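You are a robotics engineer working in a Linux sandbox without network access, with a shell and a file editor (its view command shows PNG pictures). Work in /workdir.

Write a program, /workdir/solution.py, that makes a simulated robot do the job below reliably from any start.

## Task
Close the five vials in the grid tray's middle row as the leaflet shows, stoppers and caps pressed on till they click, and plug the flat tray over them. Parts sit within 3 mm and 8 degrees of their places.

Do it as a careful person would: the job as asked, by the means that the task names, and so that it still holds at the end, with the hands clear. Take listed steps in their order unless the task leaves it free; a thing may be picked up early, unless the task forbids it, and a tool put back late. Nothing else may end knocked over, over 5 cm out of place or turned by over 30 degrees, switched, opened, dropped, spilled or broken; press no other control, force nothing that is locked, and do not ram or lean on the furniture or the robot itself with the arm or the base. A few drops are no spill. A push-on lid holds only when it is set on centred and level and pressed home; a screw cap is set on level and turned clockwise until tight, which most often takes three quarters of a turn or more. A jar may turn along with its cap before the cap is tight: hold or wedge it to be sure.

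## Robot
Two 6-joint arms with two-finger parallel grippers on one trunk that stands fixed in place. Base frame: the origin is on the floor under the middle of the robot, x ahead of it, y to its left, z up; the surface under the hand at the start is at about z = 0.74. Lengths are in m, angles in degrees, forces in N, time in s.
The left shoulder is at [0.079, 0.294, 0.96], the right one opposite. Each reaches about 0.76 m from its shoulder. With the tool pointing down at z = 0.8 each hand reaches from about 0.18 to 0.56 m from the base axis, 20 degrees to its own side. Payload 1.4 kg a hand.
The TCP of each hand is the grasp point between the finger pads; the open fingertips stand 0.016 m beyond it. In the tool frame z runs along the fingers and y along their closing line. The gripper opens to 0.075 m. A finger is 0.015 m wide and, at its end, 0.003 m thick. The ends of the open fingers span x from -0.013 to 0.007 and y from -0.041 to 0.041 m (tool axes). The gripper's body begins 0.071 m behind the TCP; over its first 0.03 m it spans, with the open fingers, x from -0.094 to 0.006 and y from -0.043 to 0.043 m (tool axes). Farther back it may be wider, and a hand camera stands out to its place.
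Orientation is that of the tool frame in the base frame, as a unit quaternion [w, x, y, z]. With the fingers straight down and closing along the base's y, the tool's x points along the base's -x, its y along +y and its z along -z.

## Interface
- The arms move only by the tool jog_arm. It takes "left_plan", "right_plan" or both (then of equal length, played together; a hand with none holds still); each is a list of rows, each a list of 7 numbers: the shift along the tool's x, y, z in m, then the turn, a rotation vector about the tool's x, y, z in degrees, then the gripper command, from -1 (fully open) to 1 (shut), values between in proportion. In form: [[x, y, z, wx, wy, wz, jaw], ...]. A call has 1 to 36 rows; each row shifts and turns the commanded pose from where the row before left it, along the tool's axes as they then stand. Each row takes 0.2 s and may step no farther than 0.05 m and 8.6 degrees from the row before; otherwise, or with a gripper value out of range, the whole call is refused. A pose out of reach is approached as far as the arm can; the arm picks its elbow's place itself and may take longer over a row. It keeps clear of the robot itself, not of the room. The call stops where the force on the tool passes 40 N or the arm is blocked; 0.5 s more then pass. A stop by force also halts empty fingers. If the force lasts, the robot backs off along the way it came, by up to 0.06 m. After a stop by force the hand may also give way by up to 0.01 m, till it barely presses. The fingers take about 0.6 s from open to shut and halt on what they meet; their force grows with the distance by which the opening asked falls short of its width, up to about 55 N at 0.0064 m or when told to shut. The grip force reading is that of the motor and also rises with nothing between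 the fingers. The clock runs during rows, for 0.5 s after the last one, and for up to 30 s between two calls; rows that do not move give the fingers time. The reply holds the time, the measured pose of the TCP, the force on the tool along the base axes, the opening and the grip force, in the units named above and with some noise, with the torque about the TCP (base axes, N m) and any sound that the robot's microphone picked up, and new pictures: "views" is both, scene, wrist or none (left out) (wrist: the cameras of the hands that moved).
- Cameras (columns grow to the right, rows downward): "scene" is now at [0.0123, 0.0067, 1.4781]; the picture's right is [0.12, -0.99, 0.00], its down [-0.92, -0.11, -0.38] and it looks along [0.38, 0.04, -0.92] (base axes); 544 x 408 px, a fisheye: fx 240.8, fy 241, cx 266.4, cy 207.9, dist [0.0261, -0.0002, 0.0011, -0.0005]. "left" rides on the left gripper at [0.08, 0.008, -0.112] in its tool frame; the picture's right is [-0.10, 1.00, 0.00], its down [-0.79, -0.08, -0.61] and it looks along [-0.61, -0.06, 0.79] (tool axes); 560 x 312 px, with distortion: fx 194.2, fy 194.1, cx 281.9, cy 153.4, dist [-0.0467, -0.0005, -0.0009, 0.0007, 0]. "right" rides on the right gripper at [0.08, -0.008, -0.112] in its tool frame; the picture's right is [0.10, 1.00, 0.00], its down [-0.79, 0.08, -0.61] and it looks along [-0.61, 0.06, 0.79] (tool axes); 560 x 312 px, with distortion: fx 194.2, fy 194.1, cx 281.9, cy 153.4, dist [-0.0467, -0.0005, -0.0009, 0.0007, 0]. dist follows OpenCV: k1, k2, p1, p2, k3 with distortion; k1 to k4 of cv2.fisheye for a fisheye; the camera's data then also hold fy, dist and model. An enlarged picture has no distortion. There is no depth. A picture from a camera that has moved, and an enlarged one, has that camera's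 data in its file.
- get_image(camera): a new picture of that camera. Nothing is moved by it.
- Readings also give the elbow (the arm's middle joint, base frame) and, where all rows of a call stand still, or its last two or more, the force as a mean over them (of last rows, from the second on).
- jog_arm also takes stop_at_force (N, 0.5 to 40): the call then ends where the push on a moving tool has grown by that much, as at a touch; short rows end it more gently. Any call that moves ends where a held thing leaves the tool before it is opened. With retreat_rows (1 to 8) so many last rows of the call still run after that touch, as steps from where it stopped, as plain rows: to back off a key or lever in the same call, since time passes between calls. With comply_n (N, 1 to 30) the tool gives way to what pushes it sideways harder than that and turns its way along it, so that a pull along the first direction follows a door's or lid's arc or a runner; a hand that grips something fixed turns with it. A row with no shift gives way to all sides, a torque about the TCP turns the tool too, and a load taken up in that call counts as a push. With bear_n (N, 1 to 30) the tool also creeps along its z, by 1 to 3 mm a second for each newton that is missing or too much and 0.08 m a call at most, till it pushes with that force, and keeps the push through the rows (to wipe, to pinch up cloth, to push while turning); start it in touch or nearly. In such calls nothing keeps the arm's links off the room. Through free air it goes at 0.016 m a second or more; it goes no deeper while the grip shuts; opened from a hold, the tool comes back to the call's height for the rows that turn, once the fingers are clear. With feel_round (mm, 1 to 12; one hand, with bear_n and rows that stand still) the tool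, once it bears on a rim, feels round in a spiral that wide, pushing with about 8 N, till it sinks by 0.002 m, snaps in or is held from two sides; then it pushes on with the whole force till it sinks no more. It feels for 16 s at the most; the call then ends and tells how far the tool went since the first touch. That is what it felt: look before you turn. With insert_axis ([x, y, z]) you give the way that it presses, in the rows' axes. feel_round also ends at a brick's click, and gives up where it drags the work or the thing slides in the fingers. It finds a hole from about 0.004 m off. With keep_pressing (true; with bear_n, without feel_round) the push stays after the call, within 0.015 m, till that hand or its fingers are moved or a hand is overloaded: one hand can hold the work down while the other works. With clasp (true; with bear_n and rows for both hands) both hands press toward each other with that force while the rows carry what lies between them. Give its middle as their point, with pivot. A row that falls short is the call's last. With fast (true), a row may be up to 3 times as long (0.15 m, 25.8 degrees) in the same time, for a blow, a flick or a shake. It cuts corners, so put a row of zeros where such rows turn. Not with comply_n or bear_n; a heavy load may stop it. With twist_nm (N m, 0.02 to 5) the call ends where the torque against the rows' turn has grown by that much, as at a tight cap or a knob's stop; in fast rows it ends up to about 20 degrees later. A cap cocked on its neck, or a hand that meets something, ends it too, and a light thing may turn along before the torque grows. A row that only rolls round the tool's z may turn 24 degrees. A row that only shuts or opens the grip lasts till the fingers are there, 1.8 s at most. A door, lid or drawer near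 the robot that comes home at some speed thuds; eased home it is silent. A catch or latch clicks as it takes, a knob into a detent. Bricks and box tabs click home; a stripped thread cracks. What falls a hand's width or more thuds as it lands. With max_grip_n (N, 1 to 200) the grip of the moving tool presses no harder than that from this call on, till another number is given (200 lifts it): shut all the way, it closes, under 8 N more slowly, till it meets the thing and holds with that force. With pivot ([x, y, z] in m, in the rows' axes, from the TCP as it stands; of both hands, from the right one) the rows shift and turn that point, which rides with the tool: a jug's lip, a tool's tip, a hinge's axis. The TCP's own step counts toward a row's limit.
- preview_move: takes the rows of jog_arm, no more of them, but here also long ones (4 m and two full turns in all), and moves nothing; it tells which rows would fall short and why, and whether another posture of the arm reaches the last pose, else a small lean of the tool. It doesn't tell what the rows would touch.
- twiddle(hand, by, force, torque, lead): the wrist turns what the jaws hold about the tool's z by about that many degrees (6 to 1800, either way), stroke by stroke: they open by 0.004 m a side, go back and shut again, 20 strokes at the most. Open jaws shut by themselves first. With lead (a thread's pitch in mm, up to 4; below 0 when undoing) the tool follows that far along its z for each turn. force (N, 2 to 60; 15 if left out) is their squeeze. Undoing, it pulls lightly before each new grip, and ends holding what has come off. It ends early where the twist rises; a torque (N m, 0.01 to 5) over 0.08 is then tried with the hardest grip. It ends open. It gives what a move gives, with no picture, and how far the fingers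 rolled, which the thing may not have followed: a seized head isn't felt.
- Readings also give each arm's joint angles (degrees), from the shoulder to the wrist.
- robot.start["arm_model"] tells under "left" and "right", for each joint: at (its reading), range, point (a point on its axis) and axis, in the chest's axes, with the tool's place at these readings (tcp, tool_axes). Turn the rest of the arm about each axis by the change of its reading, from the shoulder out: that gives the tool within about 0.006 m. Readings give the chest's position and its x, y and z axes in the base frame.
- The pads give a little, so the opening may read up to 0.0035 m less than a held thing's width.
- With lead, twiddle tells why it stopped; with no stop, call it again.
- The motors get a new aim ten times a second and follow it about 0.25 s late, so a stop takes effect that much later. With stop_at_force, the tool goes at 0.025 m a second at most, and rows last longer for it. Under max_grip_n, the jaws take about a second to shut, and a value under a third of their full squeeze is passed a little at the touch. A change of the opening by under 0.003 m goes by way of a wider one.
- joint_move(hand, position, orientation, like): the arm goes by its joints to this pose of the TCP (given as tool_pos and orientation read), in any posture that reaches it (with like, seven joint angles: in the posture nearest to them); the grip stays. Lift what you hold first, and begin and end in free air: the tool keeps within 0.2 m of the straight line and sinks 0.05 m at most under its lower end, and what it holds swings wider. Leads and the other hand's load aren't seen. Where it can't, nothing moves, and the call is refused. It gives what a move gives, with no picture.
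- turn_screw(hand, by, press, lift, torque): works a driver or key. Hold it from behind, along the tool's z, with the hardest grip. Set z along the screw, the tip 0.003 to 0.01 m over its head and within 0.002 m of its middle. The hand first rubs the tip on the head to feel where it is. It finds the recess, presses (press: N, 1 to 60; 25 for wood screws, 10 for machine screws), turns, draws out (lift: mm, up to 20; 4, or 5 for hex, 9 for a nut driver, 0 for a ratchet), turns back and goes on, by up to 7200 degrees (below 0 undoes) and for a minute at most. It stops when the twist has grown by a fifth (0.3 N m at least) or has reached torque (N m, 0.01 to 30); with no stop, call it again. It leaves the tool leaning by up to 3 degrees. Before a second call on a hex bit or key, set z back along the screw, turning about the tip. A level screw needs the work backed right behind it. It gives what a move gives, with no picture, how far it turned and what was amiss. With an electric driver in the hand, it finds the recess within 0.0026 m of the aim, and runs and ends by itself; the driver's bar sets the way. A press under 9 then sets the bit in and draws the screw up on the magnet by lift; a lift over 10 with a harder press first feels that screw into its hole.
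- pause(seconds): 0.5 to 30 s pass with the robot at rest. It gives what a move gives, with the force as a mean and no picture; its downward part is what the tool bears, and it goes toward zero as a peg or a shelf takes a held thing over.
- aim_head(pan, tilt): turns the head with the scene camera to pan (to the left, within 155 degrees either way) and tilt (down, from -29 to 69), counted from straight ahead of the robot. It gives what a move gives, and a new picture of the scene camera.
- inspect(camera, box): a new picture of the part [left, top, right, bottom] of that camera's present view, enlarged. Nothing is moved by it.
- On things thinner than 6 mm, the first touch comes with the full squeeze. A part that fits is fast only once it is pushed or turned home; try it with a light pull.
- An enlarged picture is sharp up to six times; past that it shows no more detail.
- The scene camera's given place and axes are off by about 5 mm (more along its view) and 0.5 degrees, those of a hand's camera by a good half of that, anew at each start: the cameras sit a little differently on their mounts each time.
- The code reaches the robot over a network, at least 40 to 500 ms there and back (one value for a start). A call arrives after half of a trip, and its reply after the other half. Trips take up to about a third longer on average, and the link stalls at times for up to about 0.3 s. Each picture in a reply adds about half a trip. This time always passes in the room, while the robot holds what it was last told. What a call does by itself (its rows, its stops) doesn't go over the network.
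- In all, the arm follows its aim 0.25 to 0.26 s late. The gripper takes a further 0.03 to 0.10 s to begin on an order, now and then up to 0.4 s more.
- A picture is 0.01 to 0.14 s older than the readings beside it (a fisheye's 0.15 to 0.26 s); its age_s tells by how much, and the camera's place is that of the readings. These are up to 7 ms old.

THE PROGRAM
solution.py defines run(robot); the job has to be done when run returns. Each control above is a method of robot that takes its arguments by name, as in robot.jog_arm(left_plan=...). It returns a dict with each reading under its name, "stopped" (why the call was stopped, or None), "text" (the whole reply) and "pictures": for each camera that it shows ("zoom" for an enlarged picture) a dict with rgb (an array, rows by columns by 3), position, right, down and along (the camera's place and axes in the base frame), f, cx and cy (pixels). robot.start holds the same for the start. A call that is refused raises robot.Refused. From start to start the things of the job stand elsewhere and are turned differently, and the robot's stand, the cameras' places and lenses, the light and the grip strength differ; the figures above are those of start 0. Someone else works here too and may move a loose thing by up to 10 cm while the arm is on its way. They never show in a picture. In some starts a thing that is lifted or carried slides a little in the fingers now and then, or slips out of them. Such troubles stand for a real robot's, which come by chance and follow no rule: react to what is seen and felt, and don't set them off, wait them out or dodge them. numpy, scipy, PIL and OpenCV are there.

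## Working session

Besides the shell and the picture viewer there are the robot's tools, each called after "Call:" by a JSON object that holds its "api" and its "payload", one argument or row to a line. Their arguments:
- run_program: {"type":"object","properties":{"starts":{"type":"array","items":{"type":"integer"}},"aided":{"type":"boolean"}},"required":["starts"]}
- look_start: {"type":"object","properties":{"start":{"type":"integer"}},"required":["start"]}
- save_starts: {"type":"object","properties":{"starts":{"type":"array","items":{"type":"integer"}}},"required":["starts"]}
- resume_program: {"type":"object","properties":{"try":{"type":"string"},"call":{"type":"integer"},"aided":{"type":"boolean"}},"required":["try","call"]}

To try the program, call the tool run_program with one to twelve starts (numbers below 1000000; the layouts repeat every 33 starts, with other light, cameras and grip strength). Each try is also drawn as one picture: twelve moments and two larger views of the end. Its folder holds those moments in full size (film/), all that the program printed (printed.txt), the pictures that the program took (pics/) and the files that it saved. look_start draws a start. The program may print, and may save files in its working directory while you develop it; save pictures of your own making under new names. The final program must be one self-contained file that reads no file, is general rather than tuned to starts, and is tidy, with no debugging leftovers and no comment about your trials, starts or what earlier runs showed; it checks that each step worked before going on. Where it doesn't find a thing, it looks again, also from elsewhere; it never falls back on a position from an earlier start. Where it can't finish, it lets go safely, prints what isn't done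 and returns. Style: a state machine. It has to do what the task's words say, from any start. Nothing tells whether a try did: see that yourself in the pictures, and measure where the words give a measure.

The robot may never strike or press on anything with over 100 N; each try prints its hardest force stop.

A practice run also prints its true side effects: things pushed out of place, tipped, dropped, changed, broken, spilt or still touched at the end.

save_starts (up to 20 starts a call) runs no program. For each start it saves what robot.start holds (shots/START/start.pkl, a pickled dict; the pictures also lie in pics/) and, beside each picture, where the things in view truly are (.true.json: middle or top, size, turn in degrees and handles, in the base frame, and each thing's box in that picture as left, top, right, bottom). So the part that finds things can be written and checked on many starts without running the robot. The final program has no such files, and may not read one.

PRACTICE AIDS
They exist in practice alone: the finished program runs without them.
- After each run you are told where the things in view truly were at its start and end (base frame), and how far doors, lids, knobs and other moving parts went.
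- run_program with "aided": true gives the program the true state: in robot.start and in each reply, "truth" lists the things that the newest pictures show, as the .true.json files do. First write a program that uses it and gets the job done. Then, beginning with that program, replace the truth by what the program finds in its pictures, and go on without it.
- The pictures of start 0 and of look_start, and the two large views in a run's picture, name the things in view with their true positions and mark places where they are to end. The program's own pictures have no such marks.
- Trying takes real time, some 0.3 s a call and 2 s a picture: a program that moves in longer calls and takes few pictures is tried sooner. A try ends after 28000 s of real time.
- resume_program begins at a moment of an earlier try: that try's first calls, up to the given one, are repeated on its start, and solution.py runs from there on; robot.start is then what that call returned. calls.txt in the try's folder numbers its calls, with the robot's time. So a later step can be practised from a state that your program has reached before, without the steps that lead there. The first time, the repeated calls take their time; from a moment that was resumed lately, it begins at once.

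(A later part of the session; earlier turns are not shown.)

```bash
cd /workdir && cat src/30_arm.py
```

```text
# ---------------------------------------------------------------- arms

SHOULDER, UPPER_ARM, FOREARM, WRIST = 0.02 * X, 0.264 * Z, 0.245 * X + 0.06 * Z, 0.074 * X
LINKS = ((Z, SHOULDER), (Y, UPPER_ARM), (Y, FOREARM), (Y, WRIST), (Z, 0 * X), (X, 0 * X))
FLANGE = spun(Y, np.pi / 2) @ Pose([0.044, 0, 0.1663])
LOWEST_ANGLES = np.array([-135, -12, -60, -83, -72, -112]) * DEG
HIGHEST_ANGLES = np.array([135, 110, 62, 83, 72, 112]) * DEG
STIFFNESS = np.array([80, 100, 100, 10, 10, 10])


def link_frames(angles):
    """The frames at the ends of an arm's links, from its base."""
    steps = (spun(axis, angle) @ Pose(link) for (axis, link), angle in zip(LINKS, np.moveaxis(angles, -1, 0)))
    return list(itertools.accumulate(steps, Pose.__matmul__))


def joint_angles(tool):
    """The angles, elbow up, for a tool pose given from the arm's base; out of reach the arm comes out straight."""
    wrist = tool @ FLANGE.inverse
    swing = bearing(wrist.p)
    wrist = spun(Z, -swing) @ wrist
    R = wrist.R
    pitch, roll = np.arctan2(-R[..., 2, 0], R[..., 0, 0]), np.arctan2(-R[..., 1, 2], R[..., 1, 1])
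    span = wrist.p - SHOULDER - spun(Y, pitch)(WRIST)
    upper, fore = norm(UPPER_ARM), norm(FOREARM)
    bend = np.arccos(np.clip((norm(span) ** 2 - upper ** 2 - fore ** 2) / (2 * upper * fore), -1, 1))
    shoulder = np.arctan2(span[..., 0], span[..., 2]) - np.arctan2(fore * np.sin(bend), upper + fore * np.cos(bend))
    elbow = bend - np.arctan2(FOREARM[0], FOREARM[2])
    return np.stack([swing, shoulder, elbow, pitch - shoulder - elbow, np.arcsin(R[..., 1, 0].clip(-1, 1)), roll], -1)


def slack(angles):
    """How far the joints are from the nearest end of their ranges."""
    return np.minimum(angles - LOWEST_ANGLES, HIGHEST_ANGLES - angles).min(-1)


def rows_between(start, goal, jaw, pace):
    shift, spin = goal.p - start.p, turn_of(start.R.T @ goal.R)
    count = int(np.ceil(max(1, norm(shift) / pace, norm(spin) / min(8 * DEG, 5 * pace))))
    return [[*map(float, shift @ start.R @ turn(spin * i / count) / count), *map(float, spin / count / DEG), jaw]
            for i in range(count)]


class Kinematics:
    """Where the tool truly is at the angles that the motors read.

    The errors are: the joints' zeros, their sag, a shift and turn at the tool, and those of the head camera's frame.
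    """
    SPREAD = np.r_[np.array([1.2, 1.5, 1.5, 3, 2, 3, 0.6, 0.6, 0.6, 0.4, 0.5]) * DEG,
                   [0.7 * MM] * 3, [0.3 * DEG] * 3, 8 * MM, 8 * MM, 2 * MM, 0.4 * DEG]
    USUAL_SAG = np.array([0.4, 0.3, 0.6, 0.9, 0.5]) * DEG

    def __init__(self, base, errors=0 * SPREAD):
        self.errors = errors
        self.base = spun(Z, errors[20]) @ Pose(base) + errors[17:20]
        self.tip = Pose().stepped(errors[11:17])

    def bend(self, angles):
        _, upper, elbow, wrist, yaw, _ = np.moveaxis(angles, -1, 0)
        fore, pitch = np.cos(upper + elbow - 0.24), upper + elbow + wrist
        k = self.errors[6:11] + self.USUAL_SAG
        return self.errors[:6] + np.stack([0 * yaw, k[0] * np.sin(upper) + k[1] * fore, k[2] * fore,
                                           k[3] * np.cos(pitch) * np.cos(yaw), -k[4] * np.sin(pitch) * np.sin(yaw),
                                           0 * yaw], -1)

    def tool(self, angles):
        return self.base @ link_frames(angles + self.bend(angles))[-1] @ FLANGE @ self.tip

    def solve(self, tool):
        bent = joint_angles(self.base.inverse @ tool @ self.tip.inverse)
        return bent - self.bend(bent - self.bend(bent))

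    def balls(self, angles, hand):
        """The balls of a hand, and some for the forearm, at each row of angles."""
        _, elbow, wrist, _, _, last = link_frames(angles + self.bend(angles))
        forearm = self.base(np.linspace(wrist.p, elbow.p, 6, axis=1)[:, :3])
        return np.concatenate([placed(self.base @ last @ FLANGE @ self.tip, hand),
                               np.insert(forearm, 3, 42 * MM, axis=2)], 1)


class Arm:
    """One arm, moved in true poses: a model fitted to its camera's pictures corrects the readings."""

    def __init__(self, robot, side):
        self.robot, self.side = robot, side
        joints = np.array(robot.start["arm_model"][side]["point"]) + robot.start["chest position"]
        self.base = np.r_[joints[0, :2], joints[1, 2]]
        self.model = Kinematics(self.base)
        self.sightings, self.calibrated, self.snapped = [], False, False
        self.take(robot.start)
        self.aim, self.asked_opening = self.read, self.opening
        self.lens = robot.start["pictures"][side]
        self.given_mount = self.mount = self.read.inverse @ View(self.lens).pose
        outward = np.sign(self.base[1])
        self.park = leaning(65 * DEG * outward, 10 * DEG) + self.base + [0.1, 0.25 * outward, 0.04]

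    def take(self, reply):
        w, x, y, z = reply[self.side + "_orientation"]
        self.read = Pose(reply[self.side + "_tool_pos"], Rotation.from_quat([x, y, z, w]).as_matrix())
        self.opening = reply[self.side + "_gripper_width"]
        self.force = np.array(reply.get(self.side + "_mean force", reply[self.side + "_ft_force"]))
        for sound in re.findall("snap|click|pop", str(reply.get("heard"))):
            self.snapped = sound != "pop"
        self.reply = reply

    @property
    def angles(self):
        return joint_angles(self.read + -self.base)

    @property
    def pose(self):
        return self.model.tool(self.angles)

    def reading(self, angles):
        return link_frames(angles)[-1] @ FLANGE + self.base

    def learn(self, landmark, seen):
        """Refits the model, given where a landmark is and where it now seems to be."""
        self.sightings.append((self.angles, self.pose.inverse @ seen))
        angles, from_tool = zip(*self.sightings)
        angles, from_tool = np.array(angles), Pose.stack(from_tool)
        weight = np.r_[[1 / MM] * 3, [4 / DEG] * 3]

        def misses(errors):
            return ((Kinematics(self.base, errors).tool(angles) @ from_tool).step_to(landmark) * weight).ravel()

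        errors = self.model.errors
        for scale in (5.0, 1.2):
            errors = robust_fit(misses, errors, Kinematics.SPREAD * scale, scale)
        if norm(misses(errors).reshape(-1, 6)[:, :3]).max() > 10 or norm(errors[17:19]) > 30 * MM:
            raise Trouble(f"the {self.side} hand's views of the grid tray do not agree")
        self.model = Kinematics(self.base, errors)

    def drive(self, legs, rest=0, **options):
        """Takes the commanded pose through pairs of an aim and a pace, and then stands still for `rest` rows."""
        jaw, rows = float(np.clip(1 - 2 * self.asked_opening / FULLY_OPEN, -1, 1)), []
        for aim, pace in legs:
            rows += rows_between(self.aim, aim, jaw, pace)
            self.aim = aim
        rows += [[0, 0, 0, 0, 0, 0, jaw]] * rest
        for first in range(0, len(rows), 36):
            self.take(self.robot.jog_arm(**{self.side + "_plan": rows[first:first + 36]}, **options))
            if self.reply["stopped"] or "out of reach" in self.reply["text"]:
                self.aim = self.read
                raise Trouble(f"the {self.side} arm stopped short ({self.reply['stopped'] or 'out of reach'})")

    def follow(self, route, rest=0):
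        """Moves through free air along pairs of joint angles and a pace."""
        self.drive([(self.reading(angles), pace) for angles, pace in route], rest)
        self.aim = self.aim.stepped(0.3 * self.aim.step_to(self.read))

    def nudge(self, step, pace=6 * MM, rest=1):
        """Adds a shift, or a shift and a turn, to the commanded pose."""
        self.drive([(self.aim.stepped(np.r_[step, np.zeros(6 - len(step))]), pace)], rest)

    def step_at(self, point, shift, spin):
        """The step of the tool that shifts a point of it, and turns it about that point."""
        return np.r_[shift - np.cross(spin, self.pose.R @ point), spin]

    def slide(self, goal, pace=8 * MM, rest=1):
        """Moves straight to a pose near by."""
        angles = self.model.solve(goal)
        if slack(angles) < -5 * DEG:
            raise Trouble(f"the {self.side} arm cannot reach that far")
        self.nudge(self.read.step_to(self.reading(angles)), pace, rest)

    def settle(self, goal, within, point=np.zeros(3), tries=6, turn_within=1.2 * DEG):
        """Corrects for the joints' friction till a point of the tool is where it would be at `goal`."""
        for _ in range(tries):
            miss, spin = goal(point) - self.pose(point), self.pose.step_to(goal)[3:]
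            if norm(miss / within) < 1 and norm(spin) < turn_within:
                return
            self.nudge(self.step_at(point, 0.7 * miss, 0.5 * spin))

    def give(self, point, force):
        """The step of the commanded pose by which the soft joints press a point of the tool with that force."""
        moved = self.reading(self.angles + 1e-5 * np.eye(6))
        torques = (moved(point) - self.read(point)) @ force / 1e-5
        return torques / STIFFNESS @ self.read.step_to(moved) / 1e-5

    def relax(self, rest=0):
        self.drive([(self.read, 12 * MM)], rest)

    def grip(self, opening, force=200):
        self.asked_opening = min(opening, FULLY_OPEN)
        self.drive([], 3, max_grip_n=force)

    def hide_in(self, view):
        for *centre, radius in self.model.balls(self.angles[None], hand_balls(self.opening))[0]:
            view.mask(centre + circle(12) @ view.pose.R.T * (radius + 10 * MM))

    def as_view(self, picture):
        view = View(picture)
        self.read = view.pose @ self.given_mount.inverse
        view.tool = self.pose
        view.pose = view.tool @ self.mount
        for slab in finger_slabs(self.opening, 0.8 * MM):
            view.mask(view.tool(slab))
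        return view

    def look(self):
        return self.as_view(self.robot.get_image(camera=self.side)["pictures"][self.side])

    def enlarge(self, point, radius):
        box = View(self.lens, self.pose @ self.mount).box_around(point, radius)
        return self.robot.inspect(camera=self.side, box=box)["pictures"]["zoom"]

    def look_at(self, point, radius):
        return self.as_view(self.enlarge(point, radius))

    def find_mount(self):
        """Finds where the camera sits from a picture of the open fingertips."""
        view = View(self.enlarge(self.pose(Z * 8 * MM), 32 * MM), self.given_mount)
        match = best_of(match_edges(view, darkness(view.rgb), fingertips_outline, Pose(shift * MM * X),
                                    [0.02] * 3 + [0.5 * DEG] * 3, (6 * MM, 3 * MM, MM, 0, 0), 0.12) for shift in (0, 4, -4))
        if match.share > 0.6:
            self.mount = match.pose.inverse @ self.given_mount
        return match.share > 0.6
```

```bash
cd /workdir && cat src/40_planning.py
```

```text
# ---------------------------------------------------------------- routes and grips

ROOMY = 60 * MM


def clearance(balls, things, most=ROOMY):
    """The least gap, up to `most`, between each set of balls and the things."""
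    centres, radii = balls[..., :3], balls[..., 3]
    low, high = (centres - radii[..., None]).min(1) - most, (centres + radii[..., None]).max(1) + most
    gaps = np.full(len(balls), most)
    for shape, pose in things:
        corners = pose(shape.points)
        near = ((low < corners.max(0)) & (high > corners.min(0))).all(1)
        gaps[near] = np.minimum(gaps[near], (shape.distance(pose.inverse(centres[near])) - radii[near]).min(1))
    return gaps


def headroom(balls):
    return (balls[..., 2] - balls[..., 3]).min(1) - TABLE


def raised(arm, angles, level):
    """The angles that have the tool at least at that level, and no nearer the arm's base than need be."""
    tool = arm.model.tool(angles)
    pulls = np.outer(np.r_[0:0.2:0.015, 0:-0.1:-0.02], unit((arm.base - tool.p) * [1, 1, 0]))
    options = arm.model.solve(tool + pulls + Z * max(level - tool.p[2], 0))
    return next(iter(options[slack(options) >= min(slack(angles) - 1e-3, 0)]), angles)


def find_route(arm, goal, things, hand, margin):
    """The lowest way to `goal` that keeps `margin` from all things but near its ends, else the one that is least tight."""
    ends, routes = (arm.angles, arm.model.solve(goal)), []
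    for level, inward in itertools.product(TABLE + np.array([0, 0.09, 0.12, 0.15, 0.19, 0.25, 0.33]), (0, 0.25)):
        first, last = (raised(arm, end, level) for end in ends)
        middle = raised(arm, (first + last) / 2 + inward * np.array([0, -1, 1, 0, 0, 0]), level)
        corners = np.array([ends[0], first, middle.clip(LOWEST_ANGLES, HIGHEST_ANGLES), last, ends[1]])
        angles = np.concatenate([np.linspace(a, b, 2 + int(abs(b - a).max() / DEG)) for a, b in zip(corners, corners[1:])])
        balls = arm.model.balls(angles, hand)
        way = np.r_[0, np.cumsum(norm(np.diff(balls[..., :3], axis=0)).max(1))]
        gaps = np.minimum(clearance(balls, things), headroom(balls))
        wanted = np.minimum(margin, np.minimum(gaps[0] + 0.2 * way, gaps[-1] + 0.2 * (way[-1] - way)))
        routes.append(((wanted - gaps).max(), angles, way, gaps))
        if routes[-1][0] < 2 * MM:
            break
    _, angles, way, gaps = min(routes, key=lambda route: route[0])
    if gaps.min() < min(0, gaps[0], gaps[-1]) - 2 * MM:
        raise Trouble(f"there is no free way for the {arm.side} arm")
    paces = np.clip(0.55 * minimum_filter1d(gaps, 7), 7 * MM, 30 * MM)
    rows = np.r_[0, np.cumsum(np.diff(way) / paces[1:])]
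    marks = np.linspace(0, rows[-1], 2 + int(rows[-1]))[1:]
    return [(each, 45 * MM) for each in np.stack([np.interp(marks, rows, joint) for joint in angles.T], 1)]


def travel(arm, goal, things, load=np.zeros((0, 4)), margin=22 * MM, rest=2):
    hand = np.r_[hand_balls(max(arm.opening, arm.asked_opening)), load]
    arm.follow(find_route(arm, goal, things, hand, margin), rest)


def lookouts(arm, points, things, margin, random):
    """Joint angles, of many kinds, at which the hand is in free air and its camera has most of the points in sight."""
    count, middle = 4000, points.mean(0)
    heading, pitch, roll = random.uniform([-50, 0, -75], [50, 70, 75], (count, 3)).T * DEG
    tools = leaning(bearing(middle - arm.base) + heading, pitch) @ spun(Z, roll)
    tools += middle - (tools @ arm.mount @ Pose(random.uniform([-0.08, -0.09, 0.16], [0.08, 0.02, 0.3], (count, 3)))).p
    angles = arm.model.solve(tools)
    tools, angles = tools[slack(angles) > 5 * DEG], angles[slack(angles) > 5 * DEG]
    view = View(arm.lens, arm.mount)
    for slab in finger_slabs(FULLY_OPEN, MM):
        view.mask(slab)
    balls = arm.model.balls(angles, hand_balls(FULLY_OPEN))
    return angles[(view.shows(view.project(tools.inverse(points))).mean(1) > 0.8)
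                  & (unit(tools(arm.mount.p) - middle)[:, 2] > 0.45)
                  & (np.minimum(clearance(balls, things), headroom(balls)) >= margin)]


def awkwardness(arm, tools, targets, opening, things):
    """Grows as the joints near their ends, as the hand nears the things, and where these hide the targets from
    its camera; infinite where a pose cannot be taken."""
    costs, hand = np.full(len(tools), np.inf), hand_balls(opening)
    angles = arm.model.solve(tools)
    able = np.flatnonzero(slack(angles) > 0)
    balls = arm.model.balls(angles[able], hand)
    able, balls = able[headroom(balls) > 0], balls[headroom(balls) > 0]
    gaps = np.minimum(clearance(balls, things, 25 * MM), headroom(balls[:, np.flatnonzero(hand[:, 2] < -30 * MM)]))
    able, gaps = able[gaps > 0], gaps[gaps > 0]
    sight = np.linspace(tools[able](arm.mount.p), targets[able], 20, axis=1)[:, 2:-2]
    costs[able] = (6 * np.exp(-gaps / (5 * MM)) + 3 * np.exp(-slack(angles[able]) / (8 * DEG))
                   + 8 * (clearance(np.insert(sight, 3, 4 * MM, axis=2), things, MM) < 0))
    return costs


def pressing_pose(arm, tip, target, things):
    """An easy pose, not far from the present one, that has the tip of the closed fingers at the target."""
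    tools = leaning(*combinations(np.arange(-120, 121, 5) * DEG, np.arange(10, 51, 2.5) * DEG)) @ Pose(-tip) + target
    costs = awkwardness(arm, tools, tools.p, 0, things) + 6 * norm(arm.pose.step_to(tools)[:, 3:])
    costs[slack(arm.model.solve(tools + Z * -30 * MM)) < 0] = np.inf
    if not np.isfinite(costs.min()):
        raise Trouble(f"the {arm.side} arm cannot press there")
    return tools[costs.argmin()]


# A pose of a part, in a seat or not (None). For each arm and grip: the cost, and the best of the part's like poses.
Stop = namedtuple("Stop", "seat costs parts")
# Who takes the part, from where and how; then where it goes.
Plan = namedtuple("Plan", "cost arm part grip target seat")
NO_PLAN = Plan(np.inf, None, None, None, None, None)


class Planner:
    """Chooses arm and grip for parts of one kind, by way of the table where no single grip will do."""
    EASY = 7.0

    def __init__(self, scene, kind, arms, troubles, regrips):
        self.scene, self.kind, self.arms, self.grips = scene, kind, arms, kind.grips
        self.random, self.noise, self.regrip_cost = np.random.default_rng(troubles), 0.5 * troubles, 3.0 + regrips

    def stop(self, pose, things, seat=None):
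        grips, parts = self.grips, pose @ self.kind.turns
        tools = parts[None] @ grips.poses[:, None]
        tips, way_out = tools(FINGER_TIP * Z), self.kind.way_out(tools, grips.exits[:, None])
        costs = self.noise * self.random.random((len(self.arms), len(grips.poses), len(parts)))
        for (arm, own), each, width in itertools.product(zip(self.arms, costs), (tools, tools + way_out), np.unique(grips.widths)):
            some = np.isfinite(own) & (grips.widths == width)[:, None]
            own[some] += awkwardness(arm, each[some], tips[some], width + FINGER_PLAY, things) / 2
        return Stop(seat, costs.min(2), parts[costs.argmin(2)])

    def leg(self, take, give, onward=0.0):
        """The best plan in which one arm keeps one grip."""
        costs = take.costs + self.grips.costs + give.costs + onward
        best = arm, grip = np.unravel_index(costs.argmin(), costs.shape)
        return Plan(costs[best], self.arms[arm], take.parts[best], self.grips.only(grip), give.parts[best], give.seat)

    def free_places(self, things):
        """Random poses in which the part could lie on the table; for the cover, also poses on its stand."""
        count, chart, rests = 3000, self.scene.map, Pose.stack([self.kind.resting(tilt) for tilt in self.kind.rests])
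        poses = spun(Z, self.random.uniform(0, 2 * np.pi, count)) @ rests[self.random.integers(len(rests), size=count)]
        poses += self.random.uniform([0.25, -0.4, TABLE], [0.62, 0.4, TABLE], (count, 3))
        balls = placed(poses, self.kind.shape.balls)
        on_table = chart.value(cv2.erode(chart.top, np.ones((41, 41))), balls[..., :3] * [1, 1, 0] + Z * TABLE).all(1)
        stands = [pose @ COVER_ON_STAND for shape, pose in things if shape is STAND and self.kind is COVERS]
        return [*poses[on_table][clearance(balls[on_table], things, 20 * MM) >= 20 * MM][:60],
                *(pose @ Pose(X * self.random.uniform(-15, 15) * MM) for pose in stands)]

    def by_the_table(self, plan, take, give, things):
        """The given plan or, if that is awkward and they are better, the first of several legs."""
        stops = []
        for patience in range(5):
            if plan.cost < self.EASY + 2.5 * patience:
                break
            stops += [self.stop(pose, things) for pose in self.free_places(things)]
            costs, onward = np.reshape([stop.costs for stop in stops], (-1, *give.costs.shape)), give.costs
            for _ in range(3):
                values = (costs + self.grips.costs + onward).min((1, 2)) + self.regrip_cost
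                onward = np.minimum(onward, (costs + values[:, None, None]).min(0, initial=np.inf))
            plan = min([plan, *map(partial(self.leg, take), stops, values)], key=lambda each: each.cost)
        return plan

    def choose(self, parts, seats):
        """The next move, given the loose parts' poses and a dict of the seats that wait for one."""
        takes = [self.stop(pose, self.scene.without(pose.p)) for pose in parts]
        gives = [self.stop(pose, self.scene.without(pose.p), seat) for seat, pose in seats.items()]
        plans = [[self.leg(take, give) for give in gives] for take in takes]
        costs = np.array([[plan.cost for plan in row] for row in plans]).clip(0, 2 * self.EASY)
        costs += [[min(take.costs.min(), 20) / 100] for take in takes]
        part, seat = min(zip(*linear_sum_assignment(costs)), key=costs.__getitem__)
        return self.by_the_table(plans[part][seat], takes[part], gives[seat], self.scene.without(parts[part].p))

    def put_away(self, arm, grip, seats):
        """Where to set down the part that the arm holds with that grip."""
        self.grips += grip.only(None)
        take = Stop(None, np.full((len(self.arms), len(self.grips.poses)), np.inf), None)
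        take.costs[self.arms.index(arm), -1] = 0
        seat, pose = next(iter(seats.items()))
        give = self.stop(pose, self.scene.without(pose.p), seat)
        return self.by_the_table(NO_PLAN, take._replace(parts=give.parts), give, self.scene.things)
```

```bash
cd /workdir && cat src/50_handling.py
```

```text
# ---------------------------------------------------------------- close work

FINE = 0.5 * MM
LIGHT_PUSH = 3.0


def sight_tray(view, guess):
    spread = [0.03, 0.03, 0.02, 0.03, 0.03, 0.1]
    image, guesses = whiteness(view.rgb), guess + np.outer(both_ways(9 * MM, 3 * MM), Z)
    start = seek(view, image, tray_outline, guesses, disc(np.eye(3), 15 * MM, 2 * MM), 2 * MM, 0.03)[0]
    match = match_edges(view, image, tray_outline, start, spread, (3 * MM, 1.5 * MM, 0, 0), 0.08)
    if match.share < 0.7:
        match = best_of([match, find_tray(view, guess.p, 0.15, spread) or match])
    if match.share < 0.45:
        raise Trouble("the grid tray is not where it was seen")
    return match.pose


def sight_part(arm, kind, guesses, radius, spread, axes=np.eye(3), above=-np.inf):
    """Matches of a part within `radius` of each guess, the likeliest first; only what is `above` that height counts."""
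    view = arm.look_at(guesses[0](kind.shape.centre), 0.9 * kind.shape.size + radius + MM)
    image, outline = kind.feature(view.rgb), partial(kind.outline, above=above)
    starts = seek(view, image, outline, guesses, disc(view.pose.R, radius, FINE), FINE, kind.contrast)
    return (match_edges(view, image, outline, start, spread, (1.4 * FINE, FINE, 0.6 * FINE), kind.contrast, axes,
                        centre=kind.shape.centre) for start in starts)


def sight_resting(arm, kind, guess, radius):
    if kind is COVERS:
        return sight_cover(arm.look(), guess, COVER.nearest(guess.inverse(arm.pose.p)))
    guesses = guess + np.outer(both_ways(12 * MM, 3 * MM), unit(guess.p - arm.pose(arm.mount.p)))
    match = best_of(sight_part(arm, kind, guesses, radius, [0.02, 0.02, 0.012, 0.01, 0.01, 1e-4]))
    if match.share < 0.5:
        raise Trouble(f"the {kind.name} is not where it was seen")
    return match.pose


def sight_held(arm, kind, held):
    """The part's pose in the tool's frame; its distance from the camera is taken to be as it was."""
    if kind is COVERS:
        return held
    middle = arm.pose @ Pose(held(kind.shape.centre))
    along = unit(middle.p - arm.pose(arm.mount.p))
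    across = unit(np.cross(along, arm.pose.R[:, 0]))
    guesses = middle @ spun(Y, both_ways(24 * DEG, 2 * DEG)) @ middle.inverse @ arm.pose @ held
    match = next(sight_part(arm, kind, guesses, 5 * MM, [0.01, 0.002, 0.0005, 0.005, 0.05, 0.005],
                            np.c_[np.cross(across, along), across, along]))
    return arm.pose.inverse @ match.pose if match.share > 0.45 else held


def sight_seated(arm, kind, seat):
    """How far the part is from home, or None if it is not to be seen there."""
    hidden = kind.entry - kind.home if kind in (VIALS, STOPPERS) else 0
    match = next(sight_part(arm, kind, seat[None], 6 * MM, [0.003, 0.003, 0.015, 0.05, 0.05, 1e-4], above=hidden - MM))
    return norm(match.pose(kind.shape.centre) - seat(kind.shape.centre)) if match.share > 0.4 else None


def sight_cover(view, guess, near):
    """The cover's pose, give or take some 15 mm and 5 degrees; `near` is the point of it that matters most."""
    image, pivot = colours(view.rgb), Pose(guess(near))
    sight = unit(pivot.p - view.pose.p)
    angle, depth = combinations(both_ways(6 * DEG, DEG), both_ways(8 * MM, 8 * MM))
    guesses = pivot @ spun(sight, angle) @ pivot.inverse @ guess + np.outer(depth, sight)
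    starts = seek(view, image, COVER.outline, guesses, disc(view.pose.R, 18 * MM, 1.5 * MM), 1.5 * MM, COVERS.contrast)
    match = best_of(match_edges(view, image, COVER.outline, guess, [0.03] * 3 + [0.15] * 3, (3 * MM, 1.5 * MM, 0, 0),
                                COVERS.contrast, start=start, centre=near) for start in starts[:6])
    if match.share < 0.5:
        raise Trouble("the cover is not where it should be")
    return match.pose


def follow_tray(view, tray):
    """The grid tray's place on the table, from the little of it that the picture may show."""
    view.hide(CLOSED_ROW, tray)
    if view.shows(drawn(view, tray_outline, tray)[1]).sum() < 30:
        return tray
    match = match_edges(view, whiteness(view.rgb), tray_outline, tray, TableMap.ON_TABLE / 5, (4 * MM, 2 * MM, 0), 0.08)
    if match.share < 0.4:
        raise Trouble("the grid tray has been moved")
    return match.pose


def lower(arm, goal, point, touch, push):
    """Lowers a point of the tool toward its place at `goal` till it presses with `push`, or till there is a click.

    More than `touch` above that place it should be in free air, so the force that is read there is the joints' friction.
    """
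    friction = 2.0
    for _ in range(45):
        miss = goal(point) - arm.pose(point)
        free = -miss[2] > touch
        if free:
            friction = np.clip(arm.force[2], friction, 4)
        load = arm.force[2] - friction
        if arm.snapped or load > push + 3 * free or miss[2] > 12 * MM:
            return
        step = arm.give(point, -Z) if load > LIGHT_PUSH else np.r_[-2 * MM * Z, 0, 0, 0]
        arm.nudge(step + arm.step_at(point, 0.5 * miss * [1, 1, 0], 0.3 * arm.pose.step_to(goal)[3:] * Z), rest=0)
```

```bash
cd /workdir && cat src/60_job.py
```

```text
# ---------------------------------------------------------------- the job, as a state machine

State = Enum("State", "SURVEY CHOOSE CALIBRATE PICK CARRY ALIGN INSERT PRESS CHECK SET_DOWN RECOVER FINISH DONE")


class Job:
    """Each state is the method of its name, which returns the next state. A Trouble leads to RECOVER."""
    PATIENCE = 8
    # Where to try again, in mm, along the camera's line of sight and across it.
    TRIAL_OFFSETS = ((-0.5, 0), (-0.5, 0), (-1.6, 0), (0.7, 0), (-0.5, 1.2), (-0.5, -1.2), (-2.8, 0), (1.8, 0))

    def __init__(self, robot):
        self.robot, self.head, self.random = robot, Head(robot), np.random.default_rng(1)
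        self.arms = [Arm(robot, side) for side in ("left", "right")]
        self.stacks, self.covered = np.zeros(5, int), False
        self.scene, self.plan = None, NO_PLAN
        self.held = None              # the part's pose in the tool's frame
        self.tray = None              # the grid tray's pose, as last seen
        self.home = None              # the part's final pose in the grid tray's frame
        self.unchecked = False        # a part has been let go in its seat, and not yet looked at
        self.attempts = self.troubles = self.regrips = 0

    def run(self, state=State.SURVEY):
        while state is not State.DONE:
            try:
                state = getattr(self, state.name.lower())()
            except (Trouble, self.robot.Refused) as trouble:
                print(f"{state.name.lower()}: {trouble}")
                self.troubles += 1
                state = State.RECOVER if self.troubles <= self.PATIENCE + 3 else State.FINISH

    @property
    def kind(self):
        return (*SMALL_PARTS, COVERS)[self.stacks.min()]

    @property
    def arm(self):
        return self.plan.arm

    @property
    def things(self):
        return self.scene.things if self.scene else [Thing(TRUNK, Pose())]

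    @property
    def seat(self):
        return self.tray @ self.home

    @property
    def trial_offset(self):
        sight = spun(Z, bearing(self.seat.p - self.arm.pose(self.arm.mount.p)))
        return sight(np.r_[self.TRIAL_OFFSETS[self.attempts], 0] * MM)

    def tool_over_seat(self, height):
        """The tool's pose that has the held part's foot at that height over the tray."""
        return self.seat @ self.held.inverse + Z * (height - self.kind.home)

    def park(self):
        for arm in self.arms:
            if self.held is not None and arm is self.arm:
                self.bring(arm.park)
            elif norm(arm.pose.p - arm.park.p) > 0.04:
                travel(arm, arm.park, self.things)

    def bring(self, tool):
        travel(self.arm, tool, self.things, placed(self.held, self.kind.shape.balls))
        self.check_grip()

    def check_grip(self):
        if not -5 * MM < self.arm.opening - self.plan.grip.widths < 3 * MM:
            self.held = None
            self.arm.grip(self.plan.grip.widths + FINGER_PLAY)
            raise Trouble(f"the {self.kind.name} is not in the grip")

    def sight_work(self):
        """Finds the grid tray and the held part; the cover is too large for the hand's own camera."""
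        arm = self.arm
        self.check_grip()
        if self.kind is COVERS:
            view = self.head.look_over(self.tray)
            arm.hide_in(view)
            self.held = arm.pose.inverse @ sight_cover(view, arm.pose @ self.held, SLAB.centre)
            view.hide(COVER, arm.pose @ self.held)
            self.tray = follow_tray(view, self.tray)
        else:
            self.tray = sight_tray(arm.look(), self.tray)
            self.held = sight_held(arm, self.kind, self.held)

    def release(self):
        self.scene.things.append(Thing(self.kind.shape, self.arm.pose @ self.held))
        self.held = None
        self.arm.asked_opening = self.arm.opening + 10 * MM
        self.arm.relax(rest=3)
        self.arm.nudge(self.kind.way_out(self.arm.pose, self.plan.grip.exits))

    def survey(self):
        self.park()
        self.scene = Scene(self.head.overview(), self.stacks)
        if self.kind is COVERS:
            self.head.register(self.scene.tray)
        return State.CHOOSE

    def choose(self):
        kind, self.tray = self.kind, self.scene.tray
        waiting = [2] if kind is COVERS else np.flatnonzero(self.stacks == self.stacks.min())
        seats = {seat: self.tray @ Pose(HOLES[seat] + Z * kind.home) for seat in waiting}
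        planner = Planner(self.scene, kind, self.arms, self.troubles, self.regrips)
        if self.held is not None:
            plan = planner.put_away(self.arm, self.plan.grip._replace(poses=self.held.inverse), seats)
        elif self.covered or self.troubles > self.PATIENCE:
            return State.FINISH
        elif self.scene.loose(kind):
            plan = planner.choose(self.scene.loose(kind), seats)
        else:
            raise Trouble(f"no {kind.name} is to be seen")
        if not np.isfinite(plan.cost):
            raise Trouble(f"no way is found to move the {kind.name}")
        self.plan, self.home = plan, self.tray.inverse @ plan.target
        if self.held is not None:
            return State.SET_DOWN
        return State.PICK if self.arm.calibrated else State.CALIBRATE

    def calibrate(self):
        """Looks at the grid tray from postures that differ widely, and fits the arm's model to what is seen."""
        arm, tray = self.arm, self.scene.tray
        arm.asked_opening = FULLY_OPEN
        arm.sightings, visited, mounted = [], [], False
        while len(arm.sightings) < 7 and len(visited) < 12:
            margin = 55 * MM if len(arm.sightings) < 3 else 35 * MM
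            options = lookouts(arm, tray(HOLES), self.things, margin, self.random)
            novelty = norm(options[:, None] - visited).min(1) if visited else -norm(options - options.mean(0))
            visited.append(options[novelty.argmax()])
            travel(arm, arm.model.tool(visited[-1]), self.things, margin=margin, rest=5)
            mounted = mounted or arm.find_mount()
            match = find_tray(arm.look(), tray.p, 0.05, [0.05] * 3 + [0.1] * 3)
            if mounted and match:
                arm.learn(tray, match.pose)
        self.survey()
        if len(arm.sightings) < 5 or norm(self.scene.tray(SOCKETS) - tray(SOCKETS)).max() > 3 * MM:
            raise Trouble(f"the {arm.side} hand has too few views of the grid tray where it now is")
        arm.calibrated = True
        return State.CHOOSE

    def pick(self):
        arm, kind, part, grip = self.arm, self.kind, self.plan.part, self.plan.grip.poses
        way_out, pads = kind.way_out(part @ grip, self.plan.grip.exits), Z * 10 * MM
        arm.asked_opening = self.plan.grip.widths + FINGER_PLAY
        travel(arm, part @ grip + way_out, self.things, rest=4)
        part = sight_resting(arm, kind, part, 14 * MM)
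        arm.settle(part @ grip + 0.8 * way_out, (1.5 + 2.5 * abs(unit(way_out))) * MM, pads, 4)
        arm.slide(part @ grip + 0.15 * way_out, rest=2)
        part = sight_resting(arm, kind, part, 4 * MM)
        arm.settle(part @ grip, 0.9 * MM, pads, 10)
        arm.grip(0, kind.squeeze)
        self.check_grip()
        held = arm.pose.inverse @ part
        self.held = sight_held(arm, kind, held + Y * -held(grip(pads))[1])
        self.scene.things = self.scene.without(self.plan.part.p)
        self.attempts, arm.snapped = 0, False
        arm.nudge(Z * 20 * MM, rest=0)
        return State.SET_DOWN if self.plan.seat is None else State.CARRY

    def carry(self):
        self.bring(self.tool_over_seat(55 * MM))
        self.sight_work()
        if norm(self.seat.p - self.plan.target.p) > 15 * MM:
            raise Trouble("the grid tray has been moved")
        return State.ALIGN

    def align(self):
        arm, kind = self.arm, self.kind
        arm.slide(self.tool_over_seat(kind.entry + 9 * MM), rest=3)
        self.sight_work()
        if self.attempts == len(self.TRIAL_OFFSETS):
            raise Trouble(f"the {kind.name} does not go home")
        if norm(self.held.inverse.step_to(self.plan.grip.poses)[3:]) > 14 * DEG:
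            raise Trouble(f"the {kind.name} has turned in the fingers")
        above = self.tool_over_seat(kind.entry + 6 * MM) + self.trial_offset
        arm.settle(above, np.array([0.8, 0.8, 2.5]) * MM, self.held.p, 7, min(1.2 * DEG, 1.2 * MM / kind.shape.size))
        self.sight_work()
        return State.INSERT

    def insert(self):
        """Sets the part in lightly. Only a cap that is seen to be on is then pressed while it is held."""
        arm, kind = self.arm, self.kind
        lower(arm, self.tool_over_seat(kind.home) + self.trial_offset, self.held.p, kind.entry - kind.home + MM,
              LIGHT_PUSH + 0.6 * self.attempts)
        self.sight_work()
        part = self.seat.inverse @ arm.pose @ self.held
        inside = part(kind.feet)[:, 2].max() < kind.leeway and part.tilt < 7 * DEG
        if inside and kind is CAPS:
            lower(arm, arm.pose, self.held.p, np.inf, 14)
        if not (arm.snapped or inside and kind is not CAPS):
            arm.relax()
            self.attempts += 1
            return State.ALIGN
        self.unchecked, self.attempts = True, 0
        self.release()
        return State.PRESS if kind.clicks and not arm.snapped else State.CHECK

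    def press(self):
        """Presses on the part's middle with the fingertips."""
        arm, kind = self.arm, self.kind
        arm.asked_opening = 4 * MM
        tip, top = FINGER_TIP * Z + finger_flare(0) * X, Z * kind.shape.height
        travel(arm, pressing_pose(arm, tip, self.seat(top + 20 * MM * Z), self.things), self.things, rest=3)
        if kind is not COVERS:
            self.tray = sight_tray(arm.look(), self.tray)
        touching = arm.pose + (self.seat(top) - arm.pose(tip))
        arm.slide(touching + 10 * MM * Z)
        arm.settle(touching + 10 * MM * Z, np.array([1, 1, 3]) * MM, tip)
        self.attempts += 1
        lower(arm, touching, tip, 5 * MM, 6 + 4 * self.attempts)
        arm.relax()
        arm.nudge(10 * MM * Z, rest=0)
        arm.asked_opening = 40 * MM
        arm.nudge(20 * MM * Z, rest=2)
        return State.CHECK

    def distance_from_home(self):
        """How far the part that was let go lies from its place, or None if it is not to be seen there."""
        if self.kind is COVERS:
            self.park()
            view = self.head.look_over(self.tray)
            cover = sight_cover(view, self.seat, SLAB.centre)
            view.hide(COVER, cover)
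            self.tray = follow_tray(view, self.tray)
            return norm(cover(SOCKETS + SLAB.centre) - self.seat(SOCKETS + SLAB.centre)).max()
        for step in np.array([[0, 0, 0], [0, 0, 25], [-15, 0, 20]]) * MM:
            self.arm.nudge(step)
            self.tray = sight_tray(self.arm.look(), self.tray)
            miss = sight_seated(self.arm, self.kind, self.seat)
            if miss is not None:
                return miss
        return None

    def check(self):
        """Counts the part once it has clicked or is seen to be home; what is seen to be off is pressed again first."""
        snapped, miss = self.arm.snapped, self.distance_from_home()
        home = miss is not None and miss < 3 * MM
        if miss is not None and not (home and snapped >= self.kind.clicks) and self.attempts < 3:
            return State.PRESS
        self.unchecked = False
        if not (snapped or home):
            raise Trouble(f"the {self.kind.name} is not in its seat")
        if self.kind is COVERS:
            self.covered = True
            return State.FINISH
        self.stacks[self.plan.seat] += 1
        self.troubles = self.regrips = 0
        return State.SURVEY

    def set_down(self):
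        arm = self.arm
        self.bring(self.plan.target @ self.held.inverse + 25 * MM * Z)
        self.held = sight_held(arm, self.kind, self.held)
        points = self.held(self.kind.shape.points)
        touching = arm.pose + Z * (TABLE - arm.pose(points)[:, 2].min())
        arm.settle(touching + 12 * MM * Z, 3 * MM)
        lower(arm, touching, np.zeros(3), 5 * MM, LIGHT_PUSH)
        self.release()
        self.regrips += 1
        return State.SURVEY

    def recover(self):
        """Takes the load off the hand and lifts it out of whatever it is in."""
        arm = self.arm
        if arm and arm.pose.p[2] < TABLE + 0.12:
            arm.relax()
            arm.nudge(30 * MM * Z)
        return State.CHECK if self.unchecked else State.SURVEY

    def finish(self):
        self.park()
        print(self.stacks)
        return State.DONE


def run(robot):
    Job(robot).run()
```

```bash
cd /workdir && cat dev/trace.py dev/env.py dev/snaps.py dev/t21.py dev/t22.py dev/ed.py dev/show.py dev/smoke.py dev/exp_head.py
```

```text
import time as _t
_J=[None]; _R=[None]; _C={}; _T=[]
def _truth(name,near):
    r=_R[0].last_truth or []
    c=[t for t in r if t['name'].endswith(name)]
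    return min(c,key=lambda t:norm(np.array(t['centre'])-near),default=None)
_me=match_edges; _M=[]
def match_edges(view,image,outline,guess,*a,**k):
    m=_me(view,image,outline,guess,*a,**k); f=sys._getframe(1)
    _M.append((view,outline,guess,m,view.pose,np.packbits(view.clear))); del _M[:-30]
    return m
def _sight(name):
    f=globals()[name]
    def g(*a,**k):
        _M.clear(); who=sys._getframe(1); r=None
        while who.f_code.co_name.upper() not in State.__members__ and who.f_back: who=who.f_back
        try: r=f(*a,**k); return r
        finally:
            if _M:
                view,outline,guess,m,cam,clear=max(_M,key=lambda e:e[3].merit); _M.clear()
                guess=next(x for x in a if isinstance(x,Pose)); guess=a[0].pose@guess if name=='sight_held' else guess; d=guess.step_to(m.pose); t=''
                if name=='sight_cover' and (t:=_truth('cover tray',guess.p)): t=(m.pose(COVER.centre)-t['centre'])*1e3,t.get('tilt'),'%.1f'%wrap(bearing(m.pose.R[:,0])/DEG-t['yaw'],180)
                print(f'    #{_R[0].n} {name.split("_")[1]}',d[:3]*1e3,d[3:]/DEG,'tilt %.1f'%(m.pose.tilt/DEG),round(m.share,2),m.count,*(t or ()))
                tool=view.tool or Pose(); eye=m.pose.inverse(cam.p)
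                _R[0].note('match',dict(n=_R[0].n,cam=(cam.p,cam.R),tool=(tool.p,tool.R),guess=(guess.p,guess.R),pose=(m.pose.p,m.pose.R),share=m.share,who=who.f_code.co_name,fn=name,kind=_J[0].kind.name,pts=m.pose(drawn(view,outline,m.pose)[0]),clear=clear,tray=_J[0].tray and (_J[0].tray.p,_J[0].tray.R)))
    globals()[name]=g
for _n in ('sight_tray','sight_resting','sight_held','sight_seated','sight_cover','follow_tray'): _sight(_n)
def _wrap(name):
    f=getattr(Job,name)
    def g(self,*a,**k):
        print(f'#{_R[0].n} t={max(x.reply["t"] for x in self.arms):.0f} {name.upper()} {self.kind.name} {self.stacks}',flush=True)
        if name in ('survey','choose','pick','align','recover','carry','set_down','press'): _save(self,f'job_{_R[0].n}_{name}.pkl')
        _C[name]=_C.get(name,0)+1
        try: r=f(self,*a,**k)
        except Trouble as t: _T.append(f'#{_R[0].n} {name}: {t}'); raise
        if name=='choose' and self.plan.arm:
            p=self.plan; print('   plan',p.arm.side,'seat',p.seat,'cost %.1f'%p.cost,'part',p.part.p*1e3,'tilt %.0f'%(p.part.tilt/DEG),'slant %.0f'%(180-p.grip.poses.tilt/DEG),p.grip.poses.p*1e3,(p.arm.model.solve(p.part@p.grip.poses)/DEG).round(),(p.arm.model.solve(p.target@p.grip.poses)/DEG).round())
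        if name=='survey': print('   seen',[len(self.scene.loose(k)) for k in (*SMALL_PARTS,COVERS)],'tray',self.scene.tray.p*1e3,'%.1f'%(bearing(self.scene.tray.R[:,0])/DEG))
        if name=='calibrate': print('   errors',self.arm.model.errors[:11]/DEG,self.arm.model.errors[17:20]*1e3,'mount',(self.arm.mount.p-self.arm.given_mount.p)*1e3)
        return r
    setattr(Job,name,g)
for _s in State:
    if _s is not State.DONE: _wrap(_s.name.lower())
_learn=Arm.learn
def _l(self,p,q):
    before=norm(q.p-p.p); f=self.pose.inverse@q; _learn(self,p,q); print('   learn %.1f %.1f'%(before*1e3,norm((self.pose@f).p-p.p)*1e3))
Arm.learn=_l
_lower=lower
def lower(arm,goal,point,*a,**k):
    target=goal(point)
    n=arm.drive; out=[]; R0=arm.pose; F=spun(Z,bearing(target-arm.pose(arm.mount.p))).R
    def nn(legs,*a,**k):
        tag='W' if len(legs)>1 else 'P' if norm(arm.aim.step_to(legs[0][0])[3:5])>1e-6 else ''
        n(legs,*a,**k); d=(arm.pose(point)-target)@F*1e3; out.append(tag+'(%.1f %.1f %.1f|%.0f%s)'%(*d,arm.force[2],' '+arm.reply['heard'] if 'heard' in arm.reply else ''))
    arm.drive=nn
    try: return _lower(arm,goal,point,*a,**k)
    finally: del arm.drive; print('    lower',*out,'turn %.1f'%(norm(R0.step_to(arm.pose)[3:])/DEG),'w %.1f'%(arm.opening*1e3))
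_SING={n:v for n,v in list(globals().items()) if isinstance(v,(Kind,Shape))}
def _save(job,path):
    import gzip
    class P(pickle.Pickler):
        def persistent_id(s,o):
            if o is _R[0]: return 'robot'
            if isinstance(o,TableMap): return ('map',{k:(v.astype('uint8') if k=='rgb' else v) for k,v in o.__dict__.items() if k in ('size','focal','centre','model','dist','pose','top','tool')})
            if isinstance(o,(Kind,Shape)): return next((n for n,v in _SING.items() if v is o),None)
            if isinstance(o,type) and globals().get(o.__name__) is o: return o.__name__
    with gzip.open(path,'wb',1) as f: P(f).dump(job)
def _load(path):
    import gzip
    class U(pickle.Unpickler):
        def persistent_load(s,i):
            if isinstance(i,tuple): m=TableMap.__new__(TableMap); m.__dict__.update(i[1]); return m
            return _R[0] if i=='robot' else globals()[i]
    with gzip.open(path,'rb') as f: return U(f).load()
def setup(job): return State.SURVEY
RESUME=None
def run(robot):
    _R[0]=robot=Rec(robot)
    if RESUME:
        import glob; run_,n,name=RESUME; _J[0]=_load(f'/workdir/runs/{run_}/job_{n}_{name}.pkl'); setup(_J[0]); st=State[name.upper()]
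    else: _J[0]=Job(robot); st=setup(_J[0])
    _J[0].run(st); print(' '*3000+'\nEND',_J[0].stacks,_J[0].covered,{k:v for k,v in _C.items() if k in ('pick','insert','press','set_down')},*_T[:8],sep='; ')
import sys,glob; sys.path.insert(0,'/workdir/dev')
import os; os.chdir("/workdir"); os.path.exists("pics/a.png") and os.remove("pics/a.png")
from base import load_log,quat_R
from mont import mont
from plot import plot
for _f in sorted(glob.glob('/workdir/src/*.py')): exec(compile(open(_f).read(),_f,'exec'))
np.set_printoptions(suppress=True,precision=int(os.environ.get("P",1)),linewidth=200)
def draw(v,pts,col=(255,0,0),im=None,k=1):
    if im is None: im=cv2.resize(v.rgb.astype('uint8'),None,fx=k,fy=k,interpolation=cv2.INTER_CUBIC)
    for p in (v.project(pts)+.5)*k-.5:
        if abs(p).max()<1e4: cv2.circle(im,(int(round(p[0])),int(round(p[1]))),1,col,-1)
    return im
def extra(r):
    return [l for l in r['text'].split('\n') if not l.startswith(('t:','left_','right_','chest','head pan')) and 'allow a turn' not in l and 'times; it has' not in l]
from base import load_notes
def matches(run,**o):
    L=load_log('runs/'+run)
    for w,d in load_notes('runs/'+run):
        if w!='match' or any(d[k] not in o[k].split(',') for k in o): continue
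        v=View(list(L[d['n']][2]['pictures'].values())[0],Pose(*d['cam'])); v.tool=Pose(*d['tool'])
        v.clear=np.unpackbits(d['clear'])[:v.clear.size].reshape(v.clear.shape)
        yield v,Pose(*d['guess']),Pose(*d['pose']),d
from env import *
def snaps(run):
    L=load_log('runs/'+run)
    for w,d in load_notes('runs/'+run):
        if w!='snap': continue
        v=View(L[d['n']][2]['pictures'][d['side']],Pose(*d['cam'])); v.tool=Pose(*d['tool'])
        for slab in finger_slabs(d['opening'],.8*MM): v.mask(v.tool(slab))
        h=View(L[d['n']+1][2]['pictures']['zoom']); T=L[d['n']][2]['truth']+L[d['n']+1][2]['truth']
        d['truth']=next((t for t in T if 'cover' in t['name']),None); d['ttray']=next(t for t in T+L[0][2]['truth'] if 'grid' in t['name'])
        yield v,h,Pose(*d['guess']),d
if __name__=='__main__':
    ims=[];lab=[]
    for a in sys.argv[2:]:
        run,ns=a.split(':')
        for v,h,g,d in snaps('020_start'+run):
            if str(d['n']) in ns.split(','):
                if 'o' in sys.argv[1]: ims.append(draw(v,g(COVER.outline(g.inverse(v.pose.p))[0]))); lab.append(f"{run} {d['n']} {d['tag']}")
                if 'h' in sys.argv[1]: ims.append(h.rgb.astype('uint8')); lab.append(f"{run} {d['n']} {d['tag']}")
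    mont(ims,cols=3,size=600,labels=lab)
from snaps import *
def register(h,tray,hide=None):
    c=h.clear.copy()
    if hide is not None: h.hide(COVER,hide,8)
    m=match_edges(h,whiteness(h.rgb),tray_outline,tray,[.03,.03,.03,.02,.02,.05],(3*MM,1.5*MM,0,0),.08)
    h.pose=tray@m.pose.inverse@h.pose; h.clear=c; return m
if __name__=='__main__':
    ims=[]
    for run in ('020_start6','020_start13'):
        for v,h,g,d in snaps(run):
            if d['tag']!='end': continue
            T=Pose(*d['scene_tray']); m=register(h,T,g); print(T.step_to(m.pose)*np.r_[[1e3]*3,[1/DEG]*3],m.share,m.count)
            seat=T@Pose(Z*COVERS.home); pts=seat(COVER.outline(seat.inverse(h.pose.p))[0])
            im=draw(h,pts,k=5)
            for s in SOCKETS:
                x,y=(h.project(T(s+Z*35*MM))*5).astype(int); ims.append(im[y-400:y+400,max(x-260,0):x+260])
            f=match_edges(h,colours(h.rgb),COVER.outline,seat,[.03]*3+[.1]*3,(2*MM,0,0),.05); print('  ',Pose().step_to(seat.inverse@f.pose)*np.r_[[1e3]*3,[1/DEG]*3],f.share,f.count)
    cv2.imwrite('pics/a.png',np.concatenate(ims,1)[...,::-1])
"""cover sightings on the run 020 snaps"""
from t21 import *
import env
from multiprocessing import Pool
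last=[None]; _b=best_of
def best_of(ms): last[0]=_b(ms); return last[0]
env.best_of=best_of
class FA(Arm):
    def __init__(s,d): s.model=Kinematics(np.array([.0589,.294 if d['side']=='left' else -.294,.96]),d['errors']); s.opening=d['opening']; s._a=d['angles']
    angles=property(lambda s:s._a)
def one(run):
    o=[];E=[]; L=load_log('runs/'+run); reg=None
    for v,h,g,d in snaps(run):
        T=Pose(*d['scene_tray']); t=d['truth']
        if d['tag']=='rest' and 'r' in sys.argv[1]:
            try: p=sight_cover(v,g,COVER.nearest(g.inverse(v.tool.p)))
            except Trouble: p=last[0].pose
            o.append(f"{run[9:]} {d['n']} rest {last[0].share:.2f} {last[0].count} {(p(COVER.centre)-t['centre']-T.p+np.r_[d['ttray']['centre'][:2],TRAY_TOP])*1e3} tilt {p.tilt/DEG:.1f}/{t.get('tilt')} yaw {wrap(bearing(p.R[:,0])/DEG-t['yaw'],180):.1f}")
        if d['tag']!='rest' and norm(g.p-T.p)<.08 and 'h' in sys.argv[1]:
            if reg is None:
                i=max(i for i in range(d['n']) if L[i][0]=='aim_head'); V=[View(L[i][2]['pictures']['scene'])]+[View(r['pictures']['zoom']) for n,k,r in L[i+1:i+7]]
                env.TableMap.PACE=.7*MM; C=TableMap(V,T.p,.18); reg=T@sight_tray(C,T).inverse@h.pose
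            h.pose=reg; FA(d).hide_in(h)
            try: p=sight_cover(h,g,SLAB.centre)
            except Trouble: p=last[0].pose
            m=last[0]; e=(p(COVER.centre)-t['centre']-T.p+np.r_[d['ttray']['centre'][:2],TRAY_TOP])*1e3; h.hide(COVER,p)
            try: ft=T.step_to(follow_tray(h,T))[[0,1,5]]*[1e3,1e3,1/DEG]
            except Trouble: ft='moved'
            o.append(f"{run[9:]} {d['n']} {m.share:.2f} {m.count} {e} lean {p.axis[:2]/DEG} {p.tilt/DEG:.1f}/{t.get('tilt')} low {(p(COVER.points)[:,2].min()-t['foot_top_z'][0])*1e3:.1f} top {(p(COVER.points)[:,2].max()-t['foot_top_z'][1])*1e3:.1f} tray {ft}")
    return '\n'.join(o)
if __name__=='__main__':
    with Pool(2) as P:
        for r in P.imap(one,[f'020_start{s}' for s in (0,1,6,11,13,19)]): print(r,flush=True)
def sub(path,*pairs):
    s=open(path).read()
    for a,b in zip(pairs[::2],pairs[1::2]):
        assert s.count(a)==1,(s.count(a),a)
        s=s.replace(a,b)
    open(path,'w').write(s)
def between(path,a,b,new):
    s=open(path).read(); i=s.index(a); j=s.index(b,i) if b else len(s)
    open(path,'w').write(s[:i]+new+s[j:])
"""show.py RUN filter(s): montage of logged matches. filters: kind=,who=,fn=,n=a-b ; cols=,size=,max="""
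from env import *
from base import load_notes
run=sys.argv[1]; o=dict(a.split('=') for a in sys.argv[2:]); L=load_log('runs/'+run); ims=[];lab=[]
for w,d in load_notes('runs/'+run):
    if w!='match' or any(d[k] not in o[k].split(',') for k in ('kind','who','fn') if k in o): continue
    if 'n' in o and not any(int(r.split('-')[0])<=d['n']<=int(r.split('-')[-1]) for r in o['n'].split(',')): continue
    v=View(list(L[d['n']][2]['pictures'].values())[0],Pose(*d['cam'])); im=v.rgb.astype('uint8')
    v.clear=np.unpackbits(d['clear'])[:v.clear.size].reshape(v.clear.shape); ok=v.shows(v.project(d['pts']))
    if 'raw' not in o: draw(v,d['pts'][ok],(255,0,0),im); draw(v,d['pts'][~ok],(255,255,0),im)
    ims.append(im); lab.append(f"{d['n']} {d['who']} {d['share']:.2f}")
m=int(o.get('max',16)); mont(ims[:m],cols=int(o.get('cols',4)),size=int(o.get('size',480)),labels=lab)
"""replays a logged run's replies into the built solution till the calls differ"""
import runpy,sys,os,tempfile,numpy as np
sys.path.insert(0,'/workdir/dev')
from base import load_log
L=load_log('/workdir/runs/'+(sys.argv[1] if len(sys.argv)>1 else '016_start4')); N=int(sys.argv[2]) if len(sys.argv)>2 else 60
os.chdir(tempfile.mkdtemp())
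class Stop(BaseException): pass
class R:
    start=L[0][2]; i=0
    class Refused(Exception): pass
    def __getattr__(s,n):
        def f(**k):
            s.i+=1
            while s.i<len(L) and L[s.i][0]!=n: s.i+=1
            if s.i>=min(N,len(L)): raise Stop
            r=dict(L[s.i][2]); r['pictures']={c:{**p,'rgb':p['rgb']} for c,p in r['pictures'].items()}; return r
        return f
g=runpy.run_path('/workdir/solution.py')
try: g['run'](R())
except Stop: print('smoke ok')
G=g['run'].__globals__
if '_load' in G:
    import glob; j=G['_load'](sorted(glob.glob('job_*'),key=os.path.getmtime)[-1]); print(j.arms[0].give(np.zeros(3),np.array([0,0,-1.5]))*1e3, os.popen('du -sh .').read())


import sys, pickle; sys.path.insert(0,'/workdir/dev')
from base import Rec
np.set_printoptions(suppress=True,precision=1,linewidth=200)
```

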